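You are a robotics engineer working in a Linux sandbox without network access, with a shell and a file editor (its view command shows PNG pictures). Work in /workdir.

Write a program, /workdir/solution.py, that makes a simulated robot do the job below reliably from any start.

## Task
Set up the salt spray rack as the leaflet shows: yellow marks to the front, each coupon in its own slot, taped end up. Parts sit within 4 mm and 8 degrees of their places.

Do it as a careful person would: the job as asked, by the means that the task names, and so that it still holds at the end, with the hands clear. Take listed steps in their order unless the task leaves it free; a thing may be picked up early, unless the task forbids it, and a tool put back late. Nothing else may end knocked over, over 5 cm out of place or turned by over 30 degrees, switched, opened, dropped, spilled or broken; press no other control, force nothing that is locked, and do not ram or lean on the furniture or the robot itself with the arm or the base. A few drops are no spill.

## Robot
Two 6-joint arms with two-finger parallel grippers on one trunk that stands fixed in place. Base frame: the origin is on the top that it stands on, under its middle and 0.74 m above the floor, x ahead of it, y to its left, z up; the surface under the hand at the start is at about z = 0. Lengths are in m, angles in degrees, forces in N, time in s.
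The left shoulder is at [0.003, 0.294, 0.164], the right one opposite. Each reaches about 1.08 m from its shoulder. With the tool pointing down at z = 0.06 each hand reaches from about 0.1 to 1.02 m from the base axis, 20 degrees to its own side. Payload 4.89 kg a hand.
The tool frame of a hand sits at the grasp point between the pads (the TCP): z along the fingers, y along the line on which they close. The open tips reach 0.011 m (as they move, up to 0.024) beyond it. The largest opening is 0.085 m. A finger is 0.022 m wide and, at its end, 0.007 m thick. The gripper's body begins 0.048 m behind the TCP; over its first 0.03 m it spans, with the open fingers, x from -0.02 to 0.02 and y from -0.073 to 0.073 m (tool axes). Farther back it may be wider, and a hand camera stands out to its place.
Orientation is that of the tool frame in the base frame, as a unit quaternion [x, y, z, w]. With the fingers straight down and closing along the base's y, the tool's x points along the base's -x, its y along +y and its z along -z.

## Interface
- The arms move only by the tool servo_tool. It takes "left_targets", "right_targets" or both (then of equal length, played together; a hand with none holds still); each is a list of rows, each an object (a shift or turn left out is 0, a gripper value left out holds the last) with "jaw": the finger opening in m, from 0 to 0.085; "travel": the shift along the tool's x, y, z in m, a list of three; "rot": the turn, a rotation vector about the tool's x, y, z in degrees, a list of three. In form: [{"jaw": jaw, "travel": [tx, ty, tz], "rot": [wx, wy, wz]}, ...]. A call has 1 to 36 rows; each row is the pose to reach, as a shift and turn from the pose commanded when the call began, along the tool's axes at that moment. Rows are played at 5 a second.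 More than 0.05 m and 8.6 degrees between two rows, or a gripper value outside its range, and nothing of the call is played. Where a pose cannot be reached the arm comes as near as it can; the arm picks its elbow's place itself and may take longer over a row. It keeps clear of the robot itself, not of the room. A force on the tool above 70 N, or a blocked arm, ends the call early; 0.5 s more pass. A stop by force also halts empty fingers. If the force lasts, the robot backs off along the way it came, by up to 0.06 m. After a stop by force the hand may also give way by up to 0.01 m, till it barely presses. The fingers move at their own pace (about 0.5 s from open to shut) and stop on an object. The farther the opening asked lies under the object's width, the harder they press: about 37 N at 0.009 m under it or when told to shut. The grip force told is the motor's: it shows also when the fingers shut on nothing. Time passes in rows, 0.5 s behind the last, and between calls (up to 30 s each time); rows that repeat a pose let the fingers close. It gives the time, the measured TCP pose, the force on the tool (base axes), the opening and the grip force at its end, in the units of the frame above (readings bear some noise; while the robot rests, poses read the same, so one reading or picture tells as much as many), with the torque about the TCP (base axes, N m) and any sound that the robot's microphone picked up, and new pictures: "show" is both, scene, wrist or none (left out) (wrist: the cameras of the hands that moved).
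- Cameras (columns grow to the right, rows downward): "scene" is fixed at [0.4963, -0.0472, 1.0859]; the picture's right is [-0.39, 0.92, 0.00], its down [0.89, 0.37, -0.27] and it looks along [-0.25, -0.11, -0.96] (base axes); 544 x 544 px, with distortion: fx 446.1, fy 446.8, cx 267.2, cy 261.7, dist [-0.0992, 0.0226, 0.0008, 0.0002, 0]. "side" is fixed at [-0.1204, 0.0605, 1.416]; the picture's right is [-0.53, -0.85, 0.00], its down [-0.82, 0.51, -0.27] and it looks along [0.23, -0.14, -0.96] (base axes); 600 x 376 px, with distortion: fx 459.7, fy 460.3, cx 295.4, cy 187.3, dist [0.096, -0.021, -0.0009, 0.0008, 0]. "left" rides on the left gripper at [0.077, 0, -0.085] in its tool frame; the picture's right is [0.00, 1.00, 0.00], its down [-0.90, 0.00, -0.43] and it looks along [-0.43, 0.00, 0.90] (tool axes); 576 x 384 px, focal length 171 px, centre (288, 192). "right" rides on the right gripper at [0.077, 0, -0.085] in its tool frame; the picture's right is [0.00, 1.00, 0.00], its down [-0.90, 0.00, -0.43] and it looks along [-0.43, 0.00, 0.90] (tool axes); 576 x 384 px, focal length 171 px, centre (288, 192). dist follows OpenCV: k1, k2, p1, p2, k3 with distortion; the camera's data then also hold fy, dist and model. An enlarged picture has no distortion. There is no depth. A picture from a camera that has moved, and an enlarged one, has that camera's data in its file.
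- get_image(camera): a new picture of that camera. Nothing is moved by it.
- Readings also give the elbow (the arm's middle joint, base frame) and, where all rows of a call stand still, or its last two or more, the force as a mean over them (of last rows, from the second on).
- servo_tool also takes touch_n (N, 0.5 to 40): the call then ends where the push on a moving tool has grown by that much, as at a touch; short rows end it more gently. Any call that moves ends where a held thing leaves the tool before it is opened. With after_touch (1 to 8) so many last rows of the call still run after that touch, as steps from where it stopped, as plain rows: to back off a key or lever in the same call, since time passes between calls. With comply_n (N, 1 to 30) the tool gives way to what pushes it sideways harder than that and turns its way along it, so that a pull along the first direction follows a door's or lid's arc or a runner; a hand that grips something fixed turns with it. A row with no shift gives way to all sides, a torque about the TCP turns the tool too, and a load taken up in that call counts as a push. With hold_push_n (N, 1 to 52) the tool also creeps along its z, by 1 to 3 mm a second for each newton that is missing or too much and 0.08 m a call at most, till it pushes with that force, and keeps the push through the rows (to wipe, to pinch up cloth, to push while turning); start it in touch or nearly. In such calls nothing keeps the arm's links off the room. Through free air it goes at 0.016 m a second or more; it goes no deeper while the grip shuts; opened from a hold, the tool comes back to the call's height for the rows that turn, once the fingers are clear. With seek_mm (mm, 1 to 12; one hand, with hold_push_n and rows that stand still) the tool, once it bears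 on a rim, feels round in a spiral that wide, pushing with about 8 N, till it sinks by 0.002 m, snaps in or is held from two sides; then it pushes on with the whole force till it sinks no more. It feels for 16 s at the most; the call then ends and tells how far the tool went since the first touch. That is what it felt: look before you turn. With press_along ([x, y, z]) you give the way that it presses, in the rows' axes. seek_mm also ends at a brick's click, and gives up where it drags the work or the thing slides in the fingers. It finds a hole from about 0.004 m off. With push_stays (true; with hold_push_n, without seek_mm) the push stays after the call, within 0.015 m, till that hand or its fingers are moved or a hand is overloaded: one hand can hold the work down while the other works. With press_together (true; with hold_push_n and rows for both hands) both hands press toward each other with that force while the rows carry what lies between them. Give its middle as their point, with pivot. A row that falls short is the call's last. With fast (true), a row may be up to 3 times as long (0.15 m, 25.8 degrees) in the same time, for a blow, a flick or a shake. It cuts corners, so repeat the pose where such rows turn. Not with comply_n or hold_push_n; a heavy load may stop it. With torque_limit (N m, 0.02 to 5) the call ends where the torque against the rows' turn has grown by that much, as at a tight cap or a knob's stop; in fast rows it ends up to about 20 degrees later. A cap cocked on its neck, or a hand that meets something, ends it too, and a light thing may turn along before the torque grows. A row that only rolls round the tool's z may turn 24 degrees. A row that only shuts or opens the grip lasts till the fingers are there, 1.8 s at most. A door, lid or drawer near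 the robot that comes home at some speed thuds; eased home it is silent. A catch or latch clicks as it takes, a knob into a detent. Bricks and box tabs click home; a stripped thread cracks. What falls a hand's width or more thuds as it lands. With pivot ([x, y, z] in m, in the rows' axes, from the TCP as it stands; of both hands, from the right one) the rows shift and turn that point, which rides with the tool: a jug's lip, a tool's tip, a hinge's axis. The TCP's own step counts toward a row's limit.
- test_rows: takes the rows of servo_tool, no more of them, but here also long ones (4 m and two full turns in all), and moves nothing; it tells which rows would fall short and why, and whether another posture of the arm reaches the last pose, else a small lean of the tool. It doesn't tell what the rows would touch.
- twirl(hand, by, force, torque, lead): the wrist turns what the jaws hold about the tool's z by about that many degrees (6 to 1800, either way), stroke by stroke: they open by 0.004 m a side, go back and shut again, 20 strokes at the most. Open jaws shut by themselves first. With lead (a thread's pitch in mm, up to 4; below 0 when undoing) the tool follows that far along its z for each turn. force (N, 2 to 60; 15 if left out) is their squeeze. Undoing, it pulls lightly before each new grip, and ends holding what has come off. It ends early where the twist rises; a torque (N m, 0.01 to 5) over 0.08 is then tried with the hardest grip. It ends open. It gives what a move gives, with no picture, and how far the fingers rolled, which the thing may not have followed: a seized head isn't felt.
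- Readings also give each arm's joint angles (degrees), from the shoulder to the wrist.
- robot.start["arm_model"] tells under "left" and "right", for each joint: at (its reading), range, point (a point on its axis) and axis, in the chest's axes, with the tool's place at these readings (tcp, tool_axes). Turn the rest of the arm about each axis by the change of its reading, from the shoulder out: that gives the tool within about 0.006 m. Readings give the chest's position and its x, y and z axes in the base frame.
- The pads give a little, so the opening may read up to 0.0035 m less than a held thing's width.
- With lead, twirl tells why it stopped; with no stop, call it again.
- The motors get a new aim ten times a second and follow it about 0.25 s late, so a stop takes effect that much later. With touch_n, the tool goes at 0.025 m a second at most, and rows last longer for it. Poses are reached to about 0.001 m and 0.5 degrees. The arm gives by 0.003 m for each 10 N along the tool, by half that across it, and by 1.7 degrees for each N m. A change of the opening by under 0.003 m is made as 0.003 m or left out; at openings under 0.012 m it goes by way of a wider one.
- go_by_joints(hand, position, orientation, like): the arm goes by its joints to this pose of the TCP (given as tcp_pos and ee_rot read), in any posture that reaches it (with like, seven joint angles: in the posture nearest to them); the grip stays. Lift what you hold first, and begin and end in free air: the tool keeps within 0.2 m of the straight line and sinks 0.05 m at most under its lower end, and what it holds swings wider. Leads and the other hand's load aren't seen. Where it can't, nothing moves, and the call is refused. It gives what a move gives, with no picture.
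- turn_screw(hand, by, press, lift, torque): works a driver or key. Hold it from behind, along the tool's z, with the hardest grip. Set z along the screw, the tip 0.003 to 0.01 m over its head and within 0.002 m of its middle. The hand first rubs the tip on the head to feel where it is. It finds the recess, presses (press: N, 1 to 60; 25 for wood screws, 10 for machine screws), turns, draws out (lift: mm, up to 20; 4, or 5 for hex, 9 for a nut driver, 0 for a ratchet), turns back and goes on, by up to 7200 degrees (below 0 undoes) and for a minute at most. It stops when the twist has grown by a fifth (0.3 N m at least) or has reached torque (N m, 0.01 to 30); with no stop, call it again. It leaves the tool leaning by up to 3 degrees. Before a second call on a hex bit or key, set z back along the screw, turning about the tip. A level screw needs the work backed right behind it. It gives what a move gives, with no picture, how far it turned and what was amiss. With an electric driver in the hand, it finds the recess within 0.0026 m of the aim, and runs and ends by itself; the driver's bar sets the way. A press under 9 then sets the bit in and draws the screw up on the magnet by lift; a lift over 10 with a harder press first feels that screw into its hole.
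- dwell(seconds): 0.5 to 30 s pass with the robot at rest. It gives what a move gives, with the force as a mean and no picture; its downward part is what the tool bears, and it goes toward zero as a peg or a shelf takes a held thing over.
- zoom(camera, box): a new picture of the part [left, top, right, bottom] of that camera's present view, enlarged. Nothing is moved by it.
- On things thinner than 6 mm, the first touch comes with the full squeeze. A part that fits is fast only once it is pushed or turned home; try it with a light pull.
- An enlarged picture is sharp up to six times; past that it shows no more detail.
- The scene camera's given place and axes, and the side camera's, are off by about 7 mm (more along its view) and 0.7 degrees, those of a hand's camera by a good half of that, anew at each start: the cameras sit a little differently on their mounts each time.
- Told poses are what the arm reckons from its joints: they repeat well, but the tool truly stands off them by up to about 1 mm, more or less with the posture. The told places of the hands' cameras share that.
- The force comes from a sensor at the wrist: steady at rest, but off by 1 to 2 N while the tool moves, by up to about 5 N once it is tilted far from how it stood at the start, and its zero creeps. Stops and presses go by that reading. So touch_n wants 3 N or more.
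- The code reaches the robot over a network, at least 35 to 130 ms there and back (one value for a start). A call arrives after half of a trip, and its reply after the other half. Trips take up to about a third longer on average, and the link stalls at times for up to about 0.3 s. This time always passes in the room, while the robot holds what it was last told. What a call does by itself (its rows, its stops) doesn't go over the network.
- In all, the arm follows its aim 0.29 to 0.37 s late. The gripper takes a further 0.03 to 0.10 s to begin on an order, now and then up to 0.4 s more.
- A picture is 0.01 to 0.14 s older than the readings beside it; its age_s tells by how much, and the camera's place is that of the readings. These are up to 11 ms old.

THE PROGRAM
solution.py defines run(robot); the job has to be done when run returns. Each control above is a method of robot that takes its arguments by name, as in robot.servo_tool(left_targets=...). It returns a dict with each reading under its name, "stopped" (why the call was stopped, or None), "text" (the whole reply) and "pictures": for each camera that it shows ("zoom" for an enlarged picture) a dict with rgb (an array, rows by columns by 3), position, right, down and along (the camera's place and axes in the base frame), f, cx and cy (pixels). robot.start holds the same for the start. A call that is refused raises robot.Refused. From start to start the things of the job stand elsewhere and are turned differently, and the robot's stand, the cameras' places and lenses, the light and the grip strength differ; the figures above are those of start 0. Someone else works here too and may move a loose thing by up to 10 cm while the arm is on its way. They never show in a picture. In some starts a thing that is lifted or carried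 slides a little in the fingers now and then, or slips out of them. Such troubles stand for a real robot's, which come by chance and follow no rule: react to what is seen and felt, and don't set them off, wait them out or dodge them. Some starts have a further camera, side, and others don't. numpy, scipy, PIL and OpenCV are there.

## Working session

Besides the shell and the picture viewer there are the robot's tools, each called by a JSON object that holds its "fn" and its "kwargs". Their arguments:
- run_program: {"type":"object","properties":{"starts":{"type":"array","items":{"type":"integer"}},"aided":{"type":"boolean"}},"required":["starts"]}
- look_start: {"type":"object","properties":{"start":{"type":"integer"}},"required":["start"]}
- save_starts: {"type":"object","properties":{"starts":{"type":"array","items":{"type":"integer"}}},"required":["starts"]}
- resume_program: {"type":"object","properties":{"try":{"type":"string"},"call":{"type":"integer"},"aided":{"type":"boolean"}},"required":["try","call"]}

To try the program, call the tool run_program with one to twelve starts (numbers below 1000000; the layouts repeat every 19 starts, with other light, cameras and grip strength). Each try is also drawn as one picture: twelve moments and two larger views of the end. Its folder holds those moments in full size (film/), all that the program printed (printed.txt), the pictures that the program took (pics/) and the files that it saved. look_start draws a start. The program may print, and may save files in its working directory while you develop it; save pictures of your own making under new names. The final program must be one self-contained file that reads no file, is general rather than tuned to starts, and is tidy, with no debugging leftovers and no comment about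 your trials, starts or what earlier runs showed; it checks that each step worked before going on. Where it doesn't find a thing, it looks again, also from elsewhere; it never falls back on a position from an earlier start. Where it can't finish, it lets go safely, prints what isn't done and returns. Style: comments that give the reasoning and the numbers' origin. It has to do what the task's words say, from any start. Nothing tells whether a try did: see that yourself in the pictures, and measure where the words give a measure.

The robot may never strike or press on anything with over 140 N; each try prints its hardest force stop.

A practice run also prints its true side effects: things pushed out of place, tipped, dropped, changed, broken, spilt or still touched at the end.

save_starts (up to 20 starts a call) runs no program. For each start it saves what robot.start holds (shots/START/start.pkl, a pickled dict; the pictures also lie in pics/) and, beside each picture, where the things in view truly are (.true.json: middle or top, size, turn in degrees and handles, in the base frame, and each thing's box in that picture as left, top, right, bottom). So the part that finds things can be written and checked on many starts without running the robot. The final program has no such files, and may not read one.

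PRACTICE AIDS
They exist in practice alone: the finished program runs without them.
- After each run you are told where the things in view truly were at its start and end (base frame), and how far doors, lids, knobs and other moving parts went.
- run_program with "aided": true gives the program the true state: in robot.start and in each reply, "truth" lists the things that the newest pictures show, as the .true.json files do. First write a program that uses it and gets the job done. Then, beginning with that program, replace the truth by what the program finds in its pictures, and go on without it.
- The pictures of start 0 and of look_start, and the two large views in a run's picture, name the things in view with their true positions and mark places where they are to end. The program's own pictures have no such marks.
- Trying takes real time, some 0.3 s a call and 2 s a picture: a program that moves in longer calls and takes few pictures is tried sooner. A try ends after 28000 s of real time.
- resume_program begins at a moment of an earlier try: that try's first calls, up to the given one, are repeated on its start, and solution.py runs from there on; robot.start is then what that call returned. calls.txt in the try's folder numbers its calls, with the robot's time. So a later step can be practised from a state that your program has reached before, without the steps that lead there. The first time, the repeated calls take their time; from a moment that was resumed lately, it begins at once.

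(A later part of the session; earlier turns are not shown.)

```bash
cd /workdir && cat src/90_job.py
```

```text
# ------------------------------------------------------------------ the job
# Forces (N) that count as a touch: well over the sensor's drift, and too little to harm a part.
TOUCH, SNAG = 7, 15
# Told to shut this far under a part's width, the jaws press with their full force.
SQUEEZE = 0.012
# Where a part that has met the rim of its seat is tried next (m, across its axis).
NUDGES = 0.0013 * np.array([(0, 0), (0, 0), (1, 0), (-1, 0), (0, 1), (0, -1), (1, 1), (-1, -1), (1, -1), (-1, 1)])


def leaflet_steps(base):
    """What the leaflet shows, step by step; left and right are as seen from the base's yellow front.

    Combs go in with their yellow marks to the front. Their slots lean back by 20 degrees,
    and a coupon tips 3 degrees farther in its slot."""
    pockets = [Place(COMB, base, shift(x, 0, PLATE_Z), 0.007) for x in (-POCKET_X, POCKET_X)]
    sockets = [Place(COLLECTOR, base, shift(x, 0, PLATE_Z), 0.016) for x in (-SOCKET_X, SOCKET_X)]
    rows = [[Place(kind, pocket, shift(0, y - 0.0036, 0.006) @ turn("x", -20), 0.021,
                   shift(0, y - 0.004, 0.0055) @ turn("x", -23)) for kind, pocket in zip(COUPONS[i:], pockets)]
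            for i, y in ((0, 0.03), (2, 0), (4, -0.03))]
    return [pockets, *rows, sockets, [Place(FUNNEL, socket, shift(z=0.048), 0.027) for socket in sockets]]


def square(X, reach):
    return X[0] - reach, X[0] + reach, X[1] - reach, X[1] + reach


class Job(Body):
    def __init__(self, robot):
        super().__init__(robot)
        self.steps = leaflet_steps(self.scene.base)
        self.places = [place for step in self.steps for place in step]
        self.failed, self.missed = Counter(), Counter()

    # -------------------------------------------------------------- knowing where things are
    def survey(self):
        """Finds the table and what stands on it, and with that how the two cameras truly sit."""
        scene = self.scene
        for hand in HANDS:
            self.line(hand, shift(z=max(0.4 - self.tool(hand)[2, 3], 0)) @ self.tool(hand), rest=2)
        views = [self.look(hand) for hand in HANDS]
        scene.table = table_extent(views)
        # The shoulders must not swing before it is known where coupons stand, so at first only the hands turn.
        views += [view for hand in HANDS for view in self.panorama(hand)]
        scene.table = table_extent(views)
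        scene.find_stand(views)
        views += self.sweep()
        scene.table = table_extent(views)
        # Large things first: the small ones are easier to find with the cameras set right.
        scene.find_stand(views)
        for kinds in ((LEAFLET, BASE, REST, COMB), (FUNNEL, COLLECTOR)):
            for thing in scene.things:
                if thing.kind in kinds and not thing.known:
                    scene.find(thing, views, scene.table)
                elif thing.known:
                    thing.T = scene.match(thing, thing.T, views, STANDING, reach=0.012)[1]
            calibrate(scene.known(), views, scene.hiding)
        if not (scene.leaflet.known and scene.base.known):
            raise Trouble("the leaflet or the base is not in view")
        close = []
        for hand in HANDS[::-1]:
            for thing in (scene.base, scene.stand):
                if thing.known:
                    close += self.around(thing.points(), 0.32, 2, [hand], subject=thing, margin=0.05)
        calibrate(scene.known(), views + close, scene.hiding)
        scene.tell_ends(scene.base, close)
        if scene.stand.known:
            scene.find_coupons(close)

    def hints(self, thing):
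        """Poses that a lost thing is likely to be in: where it was, or in a seat made for it."""
        hints = [thing.T] if thing.T is not None else []
        hints += [p.rest() for p in self.places if p.kind is thing.kind and p.ready() and not p.filled()]
        return hints + (self.scene.vacant_holders() if thing.kind in COUPONS and self.scene.stand.known else [])

    def search(self, thing):
        """Looks for a lost thing round where it was, then all over the table; tells whether it was found."""
        scene = self.scene
        if thing.T is not None:
            X = thing.middle()
            views = self.around(patch(X, 0.13), 0.34, 3, slopes=(55, 68, 80))
            scene.review(views, X)
            if scene.find(thing, views, square(X, 0.22), self.hints(thing), True) and self.inspect(thing):
                return True
        return scene.find(thing, self.sweep(), scene.table, self.hints(thing), True) and self.inspect(thing)

    def inspect(self, thing):
        """Settles from close by how a thing lies that has been seen roughly; tells whether it is there."""
        scene, X = self.scene, thing.middle()
        views = self.around(thing.points(), 0.17 + 1.2 * thing.look.size, 3, subject=thing, margin=0.035)
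        if not views:  # it is checked when the hand comes for it
            return True
        thing.known = False
        scene.review(views, X)
        if scene.find(thing, views, square(X, 0.04), self.hints(thing), True):
            scene.tell_ends(thing, views)
            thing.known = scene.refit(thing, views, ANYHOW)
        self.judge(thing, views)
        return thing.known

    def judge(self, thing, views):
        """Notes which of its places a part that has just been measured is in; tells whether it is in one."""
        for place in self.places:
            if place.part is thing:
                place.part = None
        for place in self.places:
            if place.kind is thing.kind and thing.known and place.ready() and within(thing.kind, thing.T, place.rest(), 0.015, 15):
                self.scene.refit(place.under(), views, STANDING)
                # Stricter than the task's 4 mm and 8 degrees: a comb with an end on the rim is 3.5 mm high and 4 degrees off.
                D = thing.middle() - apply(place.rest(), thing.look.centre)
                if D[2] < 0.0025 and within(thing.kind, thing.T, place.rest(), 0.004, 3.5 if thing.kind is COMB else 6):
                    place.part = thing
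                    self.scene.put(thing, place.rest())
                    return True
        return False

    def refit_base(self, views):
        """Measures the base anew, and takes the parts in it along; tells whether it is there."""
        base = self.scene.base
        base.known = self.scene.refit(base, views)
        for place in self.places:
            if place.filled() and place.ready():
                self.scene.put(place.part, place.rest())
        return base.known

    def see_load(self, also=()):
        """Measures how the held part sits now; returns the view, which also shows the points `also`."""
        grip = self.grip
        hand, thing = grip.hand, grip.thing
        if self.jaw(hand) < grip.width - SQUEEZE / 2:
            self.lose()
            raise Trouble(f"the {thing.name} has slipped out")
        view = self.look(hand, np.vstack([thing.points(), *also]), 0.02)
        T = self.scene.refit_held(thing, self.tool(hand), view)
        if T is None:
            raise Trouble(f"the {thing.name} is not seen between the fingers")
        thing.T, grip.T = T, inv(T) @ self.tool(hand)
        view.robot += thing.solids()
        return view

    # -------------------------------------------------------------- moving a part
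    def stand_off(self, hand, T, jaw):
        """The pose straight behind T that has the tips clear of loose things, as far as there is room."""
        poses = np.array([T @ shift(z=-d) for d in np.arange(0, 0.101, 0.01)])
        room = Space(hand, jaw, self.scene.obstacles(), self.scene.table).room(np.stack([poses[:1].repeat(len(poses), 0), poses], 1))
        for i in range(1, len(poses)):
            if room[i] < min(room[0] - 0.002, 0.001) or room[i] < -0.5:
                return poses[i - 1]
            if i * 0.01 >= LIFT and apply(poses[i], (0, 0, tip_reach(jaw)))[2] > OVER_LOOSE:
                break
        return poses[i]

    def withdraw(self, hand):
        self.line(hand, self.stand_off(hand, self.tool(hand), self.jaw(hand)), 0.015, rest=2)

    def pick(self, move):
        """Takes a part up; tells False, with nothing touched, if it does not lie quite as planned for."""
        scene, thing, hand, grasp = self.scene, move.thing, move.hand, move.grasp
        jaw, planned = min(grasp.width + PLAY, OPEN), thing.T
        hover = self.stand_off(hand, move.pick, jaw)
        self.set_jaw(hand, jaw)
        if not self.travel(hand, hover, [move.pick, move.put, self.stand_off(hand, move.put, jaw)]):
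            raise Trouble(f"there is no way to the {thing.name}")
        known = scene.known()
        scene.review([self.look(hand)], thing.middle())
        views = [self.look(hand, thing.points())]
        thing.known = scene.refit(thing, views)
        if thing.known:
            scene.tell_ends(thing, views)
        if scene.known() != known or not within(thing.kind, thing.T, planned, 0.004, 5):
            return False

        def aim():
            return min(thing.T @ thing.kind.alike @ grasp.T, key=lambda T: gap(T, move.pick)[1])

        self.settle(hand, aim() @ inv(move.pick) @ hover)
        if self.line(hand, aim(), 0.005, touch=TOUCH):
            thing.known = False
            raise Trouble(f"the fingers met something on their way to the {thing.name}")
        self.settle(hand, aim())
        thing.known = scene.refit(thing, views + [self.look(hand, thing.points())], AT_REST)
        if not thing.known:
            raise Trouble(f"the {thing.name} is not between the fingers")
        if grasp.skim and self.line(hand, shift(z=-0.007) @ self.tool(hand), 0.001, touch=TOUCH):
            # The tips swing forward as they shut; they are to end just on the surface.
            advance = (tip_reach(grasp.width) - tip_reach(jaw)) * -self.tool(hand)[2, 2]
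            self.line(hand, shift(z=0.8 * advance) @ self.tool(hand))
        self.set_jaw(hand, grasp.width - SQUEEZE)
        # The jaws centre the part between them.
        T = inv(thing.T) @ self.tool(hand)
        self.grip, thing.known = Grip(hand, thing, grasp.width, T @ shift(y=(inv(T) @ inv(thing.T) @ aim())[1, 3])), False
        if abs(self.jaw(hand) - grasp.width) > 0.005:
            self.lose()
            raise Trouble(f"the jaws did not shut on the {thing.name} as they should")
        if self.line(hand, pose(LIFT * way_out(thing.T)) @ self.tool(hand), 0.005, rest=2, touch=SNAG):
            raise Trouble(f"the {thing.name} is caught on something")
        self.see_load()
        return True

    def put(self, place):
        """Takes the held part to a place, lets it in and sees how it has come to rest."""
        scene, grip = self.scene, self.grip
        hand, thing = grip.hand, grip.thing
        tools, Q, cost = Planner(self, thing, self.failed).ways(hand, grip, place.goal())
        if not len(tools):
            raise Trouble(f"the {thing.name} does not fit in as it is held")
        chosen = tools[np.argmin(cost + 0.5 * norm((Q - self.joints(hand)) * SWEEP))]
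        spin = inv(place.goal()) @ chosen @ inv(grip.T)

        def at(height, nudge=(0, 0)):
            return pose(height * way_out(place.goal())) @ place.goal() @ shift(*nudge) @ spin @ grip.T

        def height():
            return (thing.T[:3, 3] - place.goal()[:3, 3]) @ way_out(place.goal())

        def measure():
            views.append(self.see_load([patch(place.goal()[:3, 3], 0.04)]))
            if place.holder:
                place.under().known = scene.refit(place.under(), views[-2:], STANDING)
            if not place.ready():
                raise Trouble(f"the {place.under().name} is not where it was")

        if not self.travel(hand, at(LIFT), [chosen]):
            raise Trouble(f"there is no way to carry the {thing.name}")
        views = [self.see_load([patch(place.goal()[:3, 3], 0.04)]), self.look(hand)]
        views[1].robot += thing.solids()
        scene.review(views[1:], place.goal()[:3, 3])
        if place in self.places and not self.refit_base(views) or not place.ready():
            raise Trouble("the rack is not as it was")
        for nudge in NUDGES:
            self.settle(hand, at(place.depth + 0.008))
            measure()
            self.settle(hand, at(place.depth + 0.004, nudge))
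            # The arm gives by 2 mm before the touch is felt, and the part may have slid up a little.
            touched = self.line(hand, at(-0.007, nudge), 0.002, touch=TOUCH)
            if not touched or height() > 0.0025:
                self.see_load()
            if touched and height() < 0.0025:
                break
            self.line(hand, pose((place.depth + 0.008 - height()) * way_out(place.goal())) @ self.tool(hand), 0.008)
        else:
            if place.holder:
                place.under().known = False
            raise Trouble(f"the {thing.name} does not go in")
        self.grip = None
        scene.put(thing, place.rest())
        self.set_jaw(hand, grip.width + PLAY)
        self.withdraw(hand)
        views = [self.look(hand, thing.points(), 0.03)]
        seen = scene.refit(thing, views, ANYHOW)
        scene.tell_ends(thing, views)
        if not (seen and self.judge(thing, views)):
            self.inspect(thing)

    def put_aside(self):
        """Puts the held part down at the first stop that suits the grip."""
        self.see_load()
        planner = Planner(self, self.grip.thing, self.failed)
        for stop in planner.stops():
            if planner.vacant(stop) and len(planner.ways(self.grip.hand, self.grip, stop.goal())[0]):
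                return self.put(stop)
        raise Trouble("there is nowhere to put it")

    def recover(self):
        """Frees the hand after trouble. A part that cannot be put aside is lowered till it touches."""
        hand = self.busy
        if self.grip:
            with suppress(Trouble):
                self.put_aside()
        if self.grip:
            with suppress(Trouble):
                self.line(hand, shift(z=0.015 - self.tool(hand)[2, 3]) @ self.tool(hand), 0.005, touch=TOUCH)
            self.lose()
        self.withdraw(hand)
        self.call("dwell", seconds=2)  # what has fallen comes to rest

    # -------------------------------------------------------------- the steps
    def waiting(self, places):
        """The loose parts that could go into these places now, each with those that are for its kind."""
        pairs = [(thing, [p for p in places if p.kind is thing.kind and p.ready() and not p.filled()])
                 for thing in self.scene.known(*(p.part for p in self.places))]
        return [(thing, own) for thing, own in pairs if own]

    def rescue(self, move):
        """A part in the rack may bar a shoulder. If the move would so cut another part off, the move that gets it nearer."""
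        now, then = self.swings(), self.swings(move)
        if all(then[hand][0] <= now[hand][0] + 2 and then[hand][1] >= now[hand][1] - 2 for hand in HANDS):
            return None
        for thing, own in self.waiting(self.places):
            later = Planner(self, thing, self.failed, then)
            if thing is not move.thing and not (later.direct(thing.T, own) or later.detour(own)):
                first = Planner(self, thing, self.failed).detour(own, later)
                if first:
                    return first
        return None

    def advance(self, places):
        """Makes the easiest move that brings a part to one of the places, or nearer to it."""
        jobs = [(Planner(self, thing, self.failed), own) for thing, own in self.waiting(places)]
        move = (cheapest(planner.direct(planner.thing.T, own) for planner, own in jobs)
                or cheapest(planner.detour(own) for planner, own in jobs))
        if not move:
            # It may have been misjudged, or be missing: all that this step needs is looked for anew.
            self.missed.clear()
            for planner, _ in jobs:
                planner.thing.known = False
            raise Trouble(f"there is no {places[0].kind.name} that can be taken")
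        move = self.rescue(move) or move
        tried = (move.thing, move.hand), (move.thing, move.hand, move.grasp)
        self.failed.update(tried)
        if self.pick(move):
            self.put(move.place)
        else:
            self.failed.subtract(dict.fromkeys(tried, 0.8))

    def check(self):
        """Looks the finished rack over from all sides; a part that is in doubt counts as lost."""
        scene = self.scene
        views = self.around(np.vstack([p.part.points() for p in self.places]), 0.36, 4, subject=scene.base)
        self.refit_base(views)
        for thing in scene.parts:
            score, T, _ = scene.match(thing, thing.T, views, ANYHOW)
            thing.known = score >= LIKELY and within(thing.kind, T, thing.T, 0.004, 7)
        return all(place.filled() for place in self.places)

    def work(self):
        """Does one more piece of the job; tells whether all of it is done."""
        if not self.scene.base.known and self.scene.base.T is None or self.scene.leaflet.T is None:
            self.survey()
        for thing in self.scene.things:
            if not thing.known and self.missed[thing] < 2 and not self.search(thing):
                self.missed[thing] += 1
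        for step in self.steps:
            places = [place for place in step if not place.filled()]
            if places:
                self.advance(places)
                return False
        return self.check()

    def run(self):
        done, shaken, most, patience = False, False, 0, PATIENCE
        while not done and patience:
            try:
                if shaken:
                    shaken = False
                    self.recover()
                done = self.work()
            except Trouble as trouble:
                print(f"Trouble: {trouble}.")
                shaken = True
            filled = sum(place.filled() for place in self.places)
            most, patience = max(most, filled), PATIENCE if filled > most else patience - 1
        if self.scene.table is not None:
            with suppress(Trouble):
                if shaken:
                    self.recover()
                self.make_room(other(self.busy), [self.tool(other(self.busy))])
        missing = [place.kind.name for place in self.places if not place.filled()]
        print(f"Not in place: {', '.join(missing)}." if missing else "The rack is set up.")


PATIENCE = 14  # tries without one more part in its place, before the job is given up


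def run(robot):
    Job(robot).run()
```

```bash
cd /workdir && cat src/10_geom.py src/20_kin.py src/30_solids.py src/33_paints.py src/35_looks.py
```

```text
from collections import Counter, namedtuple
from contextlib import suppress
from functools import cached_property

import cv2
import numpy as np
from scipy.optimize import linear_sum_assignment
from scipy.spatial.transform import Rotation

# ------------------------------------------------------------------ poses
# A pose is a 4 x 4 matrix; lengths are in m, angles in degrees.


def pose(p=(0, 0, 0), R=None):
    T = np.eye(4)
    T[:3, 3] = p
    if R is not None:
        T[:3, :3] = R
    return T


def shift(x=0.0, y=0.0, z=0.0):
    return pose((x, y, z))


def turn(axis, angle):
    return pose(R=Rotation.from_euler(axis, angle, degrees=True).as_matrix())


def flat(x, y, yaw, z=0.0):
    """The pose of something that stands upright."""
    return shift(x, y, z) @ turn("z", yaw)


def small(v):
    """The pose for a shift v[:3] and a rotation vector v[3:] (radians)."""
    return pose(v[:3], cv2.Rodrigues(np.asarray(v[3:6], float))[0])


def inv(T):
    return pose(-T[:3, :3].T @ T[:3, 3], T[:3, :3].T)


def apply(T, P):
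    return np.asarray(P, float) @ T[:3, :3].T + T[:3, 3]


def rotvec(T):
    return Rotation.from_matrix(T[:3, :3]).as_rotvec(degrees=True)


def yaw_of(T):
    return np.degrees(np.arctan2(T[1, 0], T[0, 0]))


def norm(v):
    return np.linalg.norm(v, axis=-1)


def unit(v):
    v = np.asarray(v, float)
    return v / np.maximum(norm(v), 1e-12)[..., None]


def angle(a, b):
    return np.degrees(np.arccos(np.clip(unit(a) @ unit(b), -1, 1)))


def gap(A, B):
    """How far apart two poses are: (m, degrees)."""
    return norm(A[:3, 3] - B[:3, 3]), norm(rotvec(inv(A) @ B))


def between(A, B, t):
    R = Rotation.from_rotvec(t * rotvec(inv(A) @ B), degrees=True).as_matrix()
    return pose(A[:3, 3] + t * (B[:3, 3] - A[:3, 3]), A[:3, :3] @ R)


def frame(p, z, x):
    """The pose at p with this z axis and the x axis as near to x as can be."""
    z = unit(z)
    x = unit(np.asarray(x, float) - z * (z @ np.asarray(x, float)))
    return pose(p, np.column_stack([x, np.cross(z, x), z]))


DOWN = turn("y", 180)  # the tool's fingers straight down


# ------------------------------------------------------------------ the arms
# Link lengths are those of robot.start["arm_model"] with its joints turned to
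# zero. The left arm is the mirror image of the right one. q holds the six
# moving joints (the third of the seven readings is always 0).
HANDS = ("left", "right")
MIRROR = {"left": np.array([1.0, -1.0, 1.0]), "right": np.ones(3)}
ARM_FOOT = np.array([0.06, -0.42, 0.164])
UPPER, FORE, ASIDE, WRIST, TOOL = 0.425, 0.392, 0.134, 0.100, 0.242
# The joints' ranges less a few degrees; the fifth also keeps off its two
# singular postures (0 and 180) and the elbow off the stretched one.
Q_LOW = np.array([-160.0, -90.0, 14.0, -60.0, 15.0, -171.0])
Q_HIGH = np.array([160.0, 105.0, 161.0, 265.0, 165.0, 171.0])
UP = np.array([0.0, 0.0, 1.0])


def other(hand):
    return "left" if hand == "right" else "right"


def skeleton(hand, Q):
    """For rows of joint angles: the tool poses and the links' axes as capsules."""
    q1, q2, q3, q4, q5, q6 = np.radians(np.atleast_2d(Q)).T[:, :, None]
    u = np.cos(q1) * [1, 0, 0] + np.sin(q1) * [0, 1, 0]
    a = np.cross(UP, u)
    elbow = ARM_FOOT + UPPER * (np.sin(q2) * u + np.cos(q2) * UP)
    wrist = elbow + FORE * (np.sin(q2 + q3) * u + np.cos(q2 + q3) * UP)
    pitch = q2 + q3 - q4
    link = np.cos(pitch) * u - np.sin(pitch) * UP
    z = np.cos(q5) * a + np.sin(q5) * np.cross(a, link)
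    x = -np.cos(q6) * link - np.sin(q6) * np.cross(z, link)
    hub = wrist + ASIDE * a + WRIST * link
    ends = np.stack([
        ARM_FOOT - 0.10 * UP + 0 * a, ARM_FOOT + 0.02 * UP + 0 * a,  # foot
        ARM_FOOT + 0 * a, ARM_FOOT + 0.155 * a,                      # shoulder
        ARM_FOOT + 0.138 * a, elbow + 0.138 * a,                     # upper arm
        elbow + 0.155 * a, elbow + 0.02 * a,                         # elbow
        elbow + 0.007 * a, wrist + 0.007 * a,                        # forearm
        wrist - 0.02 * a, wrist + ASIDE * a,                         # wrist 1
        wrist + ASIDE * a - 0.03 * link, hub,                        # wrist 2
        hub - 0.03 * z, hub + 0.10 * z], 1)                          # wrist 3
    m = MIRROR[hand]
    T = np.zeros((len(u), 4, 4))
    T[:, :3, 0], T[:, :3, 2], T[:, :3, 3], T[:, 3, 3] = x * m, z * m, (hub + TOOL * z) * m, 1
    T[:, :3, 1] = np.cross(T[:, :3, 2], T[:, :3, 0])
    return T, (ends * m).reshape(len(u), -1, 2, 3)


LINK_RADII = np.array([0.070, 0.064, 0.054, 0.062, 0.043, 0.044, 0.044, 0.042])


def solve_arm(hand, T):
    """Joint angles (elbow up, as at the start) for tool poses; NaN where there are none."""
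    T = np.reshape(T, (-1, 4, 4))
    m = MIRROR[hand]
    x, z = T[:, :3, 0] * m, T[:, :3, 2] * m
    hub = T[:, :3, 3] * m - TOOL * z - ARM_FOOT
    with np.errstate(invalid="ignore", divide="ignore"):
        q1 = np.arctan2(hub[:, 1], hub[:, 0]) - np.arcsin(ASIDE / np.hypot(hub[:, 0], hub[:, 1]))
        u = np.stack([np.cos(q1), np.sin(q1), 0 * q1], 1)
        a = np.cross(UP, u)
        q5 = np.arccos(np.clip(np.sum(z * a, 1), -1, 1))
        link = unit(np.cross(z, a))
        pitch = np.arctan2(-link[:, 2], np.sum(link * u, 1))
        wrist = hub - WRIST * link
        r, h = np.sum(wrist * u, 1), wrist[:, 2]
        q3 = np.arccos((r * r + h * h - UPPER ** 2 - FORE ** 2) / (2 * UPPER * FORE))
        q2 = np.arctan2(r, h) - np.arctan2(FORE * np.sin(q3), UPPER + FORE * np.cos(q3))
        q6 = np.arctan2(-np.sum(x * np.cross(z, link), 1), -np.sum(x * link, 1))
    Q = np.degrees(np.stack([q1, q2, q3, q2 + q3 - pitch, q5, q6], 1))
    Q[~np.all((Q >= Q_LOW) & (Q <= Q_HIGH), 1)] = np.nan
    return Q


# ------------------------------------------------------------------ solids
class Solid:
    """A box or an upright cylinder about the pose T, grown all round by `skin`."""

    def __init__(self, T, half, skin=0.0, round_=False):
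        self.T, self.half, self.skin, self.round = T, np.asarray(half, float), skin, round_
        self.reach = np.abs(T[:3, :3]) @ self.half + skin

    def moved(self, T, skin=0.0):
        return Solid(T @ self.T, self.half, self.skin + skin, self.round)

    def distance(self, P):
        d = np.abs((P - self.T[:3, 3]) @ self.T[:3, :3])
        if self.round:
            d = np.stack([np.hypot(d[..., 0], d[..., 1]), d[..., 2]], -1) - self.half[1:]
        else:
            d = d - self.half
        return norm(np.maximum(d, 0)) + np.minimum(d.max(-1), 0) - self.skin

    def blocks(self, eye, P):
        """Which of the sight lines from `eye` to the points P pass through the solid."""
        a = (eye - self.T[:3, 3]) @ self.T[:3, :3]
        d = (P - eye) @ self.T[:3, :3] + 1e-12
        h = self.half + self.skin
        t = (np.stack([-h, h])[:, None] - a) / d
        near, far = t.min(0), t.max(0)
        if self.round:
            A, B = np.sum(d[:, :2] ** 2, 1), d[:, :2] @ a[:2]
            root = B * B - A * (a[:2] @ a[:2] - h[0] ** 2)
            s = np.sqrt(np.maximum(root, 0))
            near[:, 0], far[:, 0] = (-B - s) / A, np.where(root > 0, (-B + s) / A, -1)
        return np.maximum(near.max(1), 0) < np.minimum(far.min(1), 1)


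def box(x0, x1, y0, y1, z0, z1, skin=0.0):
    return Solid(shift((x0 + x1) / 2, (y0 + y1) / 2, (z0 + z1) / 2),
                 ((x1 - x0) / 2, (y1 - y0) / 2, (z1 - z0) / 2), skin)


def drum(r, z0, z1, x=0.0, y=0.0):
    return Solid(shift(x, y, (z0 + z1) / 2), (r, r, (z1 - z0) / 2), round_=True)


def rod(a, b, r):
    a, b = np.asarray(a, float), np.asarray(b, float)
    T = frame((a + b) / 2, b - a + 1e-9, (0.6, 0.7, 0.123))
    return Solid(T, (0, 0, norm(b - a) / 2), r, round_=True)


FAR = 0.05  # clearances are not told apart beyond this


def clearance(solids, P, r):
    """The least gap between the solids and spheres (P: n x m x 3, radii r), for each of the n."""
    r = np.broadcast_to(r, P.shape[:2])
    least = np.full(P.shape[:2], FAR)
    low, high = (P - r[..., None]).min(0) - FAR, (P + r[..., None]).max(0) + FAR
    for s in solids:
        m = np.all((s.T[:3, 3] + s.reach > low) & (s.T[:3, 3] - s.reach < high), 1)
        if m.any():
            least[:, m] = np.minimum(least[:, m], s.distance(P[:, m]) - r[:, m])
    return least.min(1)


# ------------------------------------------------------------------ the robot's body
# The camera mast between the arms (foot, plate, pole, head), measured in pictures.
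MAST = [drum(0.048, 0, 0.08), box(-0.118, 0.078, -0.028, 0.028, 0.07, 0.112),
        rod((-0.005, 0, 0.10), (-0.155, 0, 0.75), 0.024), box(-0.19, -0.05, -0.10, 0.10, 0.75, 0.97)]
FOOT = {hand: drum(0.078, 0, 0.10, *(ARM_FOOT * MIRROR[hand])[:2]) for hand in HANDS}
OPEN = 0.085


def tip_reach(jaw):
    """How far the tips stand beyond the TCP: they swing on links 57.5 mm long."""
    return np.sqrt(0.0575 ** 2 - (0.037 - (OPEN - jaw) / 2) ** 2) - 0.033


def hand_spheres(jaw):
    """The gripper as spheres (x, y, z, r in the tool frame); the first PADS are the fingers."""
    w, t = jaw / 2, tip_reach(jaw)
    knuckle = np.array([w + 0.024, t - 0.052])
    corner = np.array([np.interp(jaw, [0, 0.032, OPEN], v)
                       for v in ([0.052, 0.058, 0.062], [-0.062, -0.070, -0.084])])
    side = [(x, w + 0.0036, t - 0.0036, 0.0036) for x in (-0.0078, 0, 0.0078)]
    side += [(x, w + 0.0068, t - z, 0.0068) for x in (-0.005, 0.005)
             for z in (0.012, 0.019, 0.026, 0.033)]
    pads = [(x, s * y, z, r) for s in (-1, 1) for x, y, z, r in side]
    side = [(x, w + y, t - z, 0.008) for x in (-0.0065, 0.0065)
            for y, z in ((0.008, 0.043), (0.016, 0.051), (0.024, 0.051))]
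    side += [(0, *(knuckle + k * (corner - knuckle)), 0.015) for k in (0.3, 0.65, 1)]
    side += [(x, 0.013 + k * (w - 0.006), -0.078 + k * (t + 0.032), 0.008)
             for x in (-0.012, 0.012) for k in (0.5, 0.75)]
    side += [(0, 0.015, -0.068, 0.022), (0, 0.028, -0.088, 0.022),   # palm
             (-0.041, 0.008, -0.094, 0.019), (-0.041, 0.008, -0.110, 0.019)]  # box at its back
    rest = [(x, s * y, z, r) for s in (-1, 1) for x, y, z, r in side]
    rest += [(0, 0, -0.128, 0.044), (0.052, 0, -0.114, 0.012), (0.081, 0, -0.098, 0.024)]  # camera
    return np.array(pads + rest)


PADS = 22
# The links that move, as spheres strung along their capsules.
_STRUNG = [(i, t) for i, n in enumerate((0, 5, 12, 5, 14, 6, 5, 5)) for t in np.linspace(0, 1, n)]
LINK_OF, ALONG = np.array([i for i, _ in _STRUNG]), np.array([t for _, t in _STRUNG])
SHOULDER = LINK_OF + ALONG <= 2
# Felt with a held part, the ends of upper arm and forearm stand out this much more than they seem to.
BULGES = {(2, 0): 0.033, (2, 1): 0.036, (4, 0): 0.032, (4, 1): 0.016}
BULGE = np.array([BULGES.get(sphere, 0) for sphere in _STRUNG])


def link_spheres(links):
    a, b = links[:, LINK_OF, 0], links[:, LINK_OF, 1]
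    return a + ALONG[:, None] * (b - a), LINK_RADII[LINK_OF]


def carried(T, spheres):
    return spheres[:, :3] @ T[:, :3, :3].transpose(0, 2, 1) + T[:, None, :3, 3], spheres[:, 3]


def to_links(links, which, P, r):
    """The least gap between spheres and some links of the same arm, posture by posture."""
    least = np.full(len(P), FAR)
    for i in which:
        a, d = links[:, i, :1], links[:, i, 1:] - links[:, i, :1]
        t = np.clip(np.sum((P - a) * d, -1) / np.sum(d * d, -1), 0, 1)
        least = np.minimum(least, (norm(P - a - t[..., None] * d) - r).min(1) - LINK_RADII[i])
    return least


def arm_solids(hand, q, spheres, skin=0.0):
    """An arm with its gripper, as an obstacle for the other arm or for a camera."""
    T, links = skeleton(hand, q)
    solids = [rod(a, b, r + skin) for (a, b), r in zip(links[0], LINK_RADII)]
    return solids + [Solid(T[0] @ shift(*s[:3]), (0, 0, 0), s[3] + skin, True) for s in spheres]


# ------------------------------------------------------------------ colours
# A colour is log(red / green), log(blue / green) and log(brightness) after white balance.
# Each paint is a few clusters (middle, spread) measured in pictures: its own colour,
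# and that of faces which mirror the blue table or have their light from it.
PAINTS = {
    "table": [((-0.76, 0.34, 4.7), (0.11, 0.045, 0.3)), ((-0.53, 0.29, 4.95), (0.07, 0.035, 0.2))],
    "grey": [((-0.07, 0.03, 4.6), (0.045, 0.04, 0.35))],
    "white": [((-0.04, -0.02, 5.0), (0.045, 0.04, 0.25)), ((-0.2, 0.11, 4.6), (0.06, 0.05, 0.25))],
    "shade": [((-0.05, -0.03, 4.2), (0.045, 0.04, 0.45)), ((-0.18, 0.07, 4.1), (0.05, 0.04, 0.3))],
    "beige": [((0.03, -0.17, 4.5), (0.045, 0.05, 0.38))],
    "tape": [((-0.01, -0.15, 4.9), (0.045, 0.045, 0.25)), ((-0.07, -0.08, 4.65), (0.05, 0.045, 0.2)),
             ((-0.17, -0.02, 4.3), (0.06, 0.05, 0.17))],
    "yellow": [((0.12, -0.8, 4.75), (0.06, 0.2, 0.22)), ((-0.07, -0.6, 4.3), (0.06, 0.15, 0.2))],
    "orange": [((0.63, -0.83, 3.95), (0.1, 0.18, 0.36)), ((0.35, -0.3, 4.3), (0.09, 0.12, 0.3))],
    "cap": [((0.73, -0.18, 4.0), (0.14, 0.09, 0.36))],
    "clear": [((-0.42, 0.24, 4.83), (0.08, 0.045, 0.2)), ((-0.2, 0.11, 4.83), (0.08, 0.05, 0.25))],
    "red": [((0.7, -0.1, 3.95), (0.15, 0.12, 0.3))],
    "purple": [((0.16, 0.6, 4.1), (0.08, 0.13, 0.3))],
    "black": [((-0.27, 0.19, 3.6), (0.1, 0.07, 0.2)), ((-0.04, -0.04, 3.6), (0.06, 0.08, 0.2)),
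              ((-0.65, 0.32, 3.4), (0.1, 0.06, 0.17))],
    "nickel": [((-0.3, 0.19, 4.5), (0.1, 0.06, 0.2)), ((-0.02, -0.07, 4.6), (0.05, 0.06, 0.25)),
               ((-0.62, 0.32, 4.45), (0.07, 0.03, 0.07))],
    "brass": [((0.21, -0.95, 4.15), (0.06, 0.2, 0.3)), ((-0.1, -0.54, 4.05), (0.09, 0.08, 0.22)),
              ((-0.42, -0.6, 4.1), (0.08, 0.06, 0.2))],
    "green": [((-0.66, -0.23, 3.95), (0.17, 0.09, 0.3))],
}
PAINT_NAMES = list(PAINTS)


def colour(rgb):
    v = np.log(rgb + 10.0)
    return np.stack([v[..., 0] - v[..., 1], v[..., 2] - v[..., 1], v.mean(-1)], -1)


def likeness_table():
    """For each paint, how well each of 64^3 colours goes with it (1 to 0; a half at 3 spreads)."""
    c = colour(np.stack(np.meshgrid(*[np.arange(64) * 4 + 2.0] * 3, indexing="ij"), -1).reshape(-1, 3))
    off = [np.min([norm((c - mean) / spread) for mean, spread in paint], 0) for paint in PAINTS.values()]
    return (1 / (1 + (np.array(off) / 3) ** 6)).astype(np.float32)


LIKENESS = likeness_table()


# ------------------------------------------------------------------ how things look
class Block:
    """A painted convex piece of a thing: a box, or a cone about z with radii `foot` and `top`.

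    A block without height is a mark on the one under it."""

    def __init__(self, solid, paint, foot=None):
        self.solid, self.paint = solid, paint
        x, y, z = solid.half
        if solid.round:
            a = np.radians(np.arange(0, 360, 6))
            top = x * np.column_stack([np.cos(a), np.sin(a)])
            low = top * (1 if foot is None else foot / x)
            self.solid = Solid(solid.T, (low[0, 0], low[0, 0], z), round_=True)
        else:
            low = top = np.array([(x, y), (-x, y), (-x, -y), (x, -y)])
        self.low, self.top = (apply(solid.T, np.insert(c, 2, h, 1)) for c, h in ((low, -z), (top, z)))
        self.axis, self.mark = solid.T[:3, 2], z == 0

    def edges(self):
        """Each edge's ends, the normals of its two faces, and whether it only shows in outline."""
        low, top = self.low, self.top
        low2, top2 = np.roll(low, -1, 0), np.roll(top, -1, 0)
        up = np.tile(self.axis, (len(top), 1))
        if self.mark:
            return [(top, top2, up, 0 * up, False)]
        side = unit(np.cross(top2 - top, top - low))
        return [(top, top2, up, side, False), (low, low2, side, -up, False),
                (top, low, side, np.roll(side, 1, 0), self.solid.round)]

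    def triangles(self):
        low, top = self.low, self.top
        low2, top2 = np.roll(low, -1, 0), np.roll(top, -1, 0)
        faces = [(top, top2, 0 * top + top.mean(0)), (low2, low, 0 * low + low.mean(0)),
                 (low, low2, top2), (low, top2, top)]
        return np.hstack(faces[:1] if self.mark else faces)


class Look:
    """Points on a thing's edges, `spacing` apart, and points spread over its faces."""

    def __init__(self, spacing, *blocks):
        self.blocks = blocks
        self.corners = np.vstack([(b.low, b.top)[i] for b in blocks for i in (0, 1)])
        self.centre = (self.corners.min(0) + self.corners.max(0)) / 2
        self.size = norm(self.corners - self.centre).max()
        rng = np.random.default_rng(0)
        rims, spots = [], []
        for i, block in enumerate(blocks):
            for A, B, N1, N2, smooth in block.edges():
                for j, (a, b, n1, n2) in enumerate(zip(A, B, N1, N2)):
                    n = norm(b - a) / spacing
                    n = round(n) if n > 1 else int((j + 1) * n) - int(j * n)
                    rims += [(*(a + (k + 0.5) / n * (b - a)), *unit(b - a), *n1, *n2, smooth, i) for k in range(n)]
            a, b, c = block.triangles()
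            N = np.cross(b - a, c - a) / 2
            area = norm(N).sum()
            # Small blocks get more than their share of points: they tell the most.
            n = int(70 * np.sqrt(area) / self.size) + 1
            t = np.searchsorted(np.cumsum(norm(N)), (np.arange(n) + 0.5) / n * area)
            P = np.einsum("nk,knx->nx", rng.dirichlet((1, 1, 1), n), [a[t], b[t], c[t]])
            bare = np.all([o.solid.distance(P) > (0.0015 if o.mark else -0.0002)
                           for o in blocks if o is not block] + [np.ones(n, bool)], 0)
            spots += [(*p, *normal, i) for p, normal in zip(P[bare], unit(N[t][bare]))]
        rims, spots = np.array(rims), rng.permutation(spots)
        paints = np.array([PAINT_NAMES.index(b.paint) for b in blocks])
        self.rim, self.tangent, self.normal1, self.normal2 = np.split(rims[:, :12], 4, 1)
        self.smooth, self.rim_paint = rims[:, 12] > 0, paints[rims[:, 13].astype(int)]
        self.spot, self.spot_normal = spots[:, :3], spots[:, 3:6]
        self.spot_paint = paints[spots[:, 6].astype(int)]
        self.solids = [b.solid.moved(np.eye(4), -0.0001) for b in blocks if not b.mark]

    def outline(self, eye):
        """The edge points that face the eye, and which of them are creases between two faces in view."""
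        ray = eye - self.rim
        first, second = np.sum(self.normal1 * ray, 1) > 0, np.sum(self.normal2 * ray, 1) > 0
        crease = first & second
        i = np.flatnonzero((first | second) & ~(crease & self.smooth))
        # The edges run anticlockwise round their first face.
        outward = np.where(first[:, None], np.cross(self.tangent, self.normal1), np.cross(self.normal2, self.tangent))
        return i, outward[i], crease[i]
```

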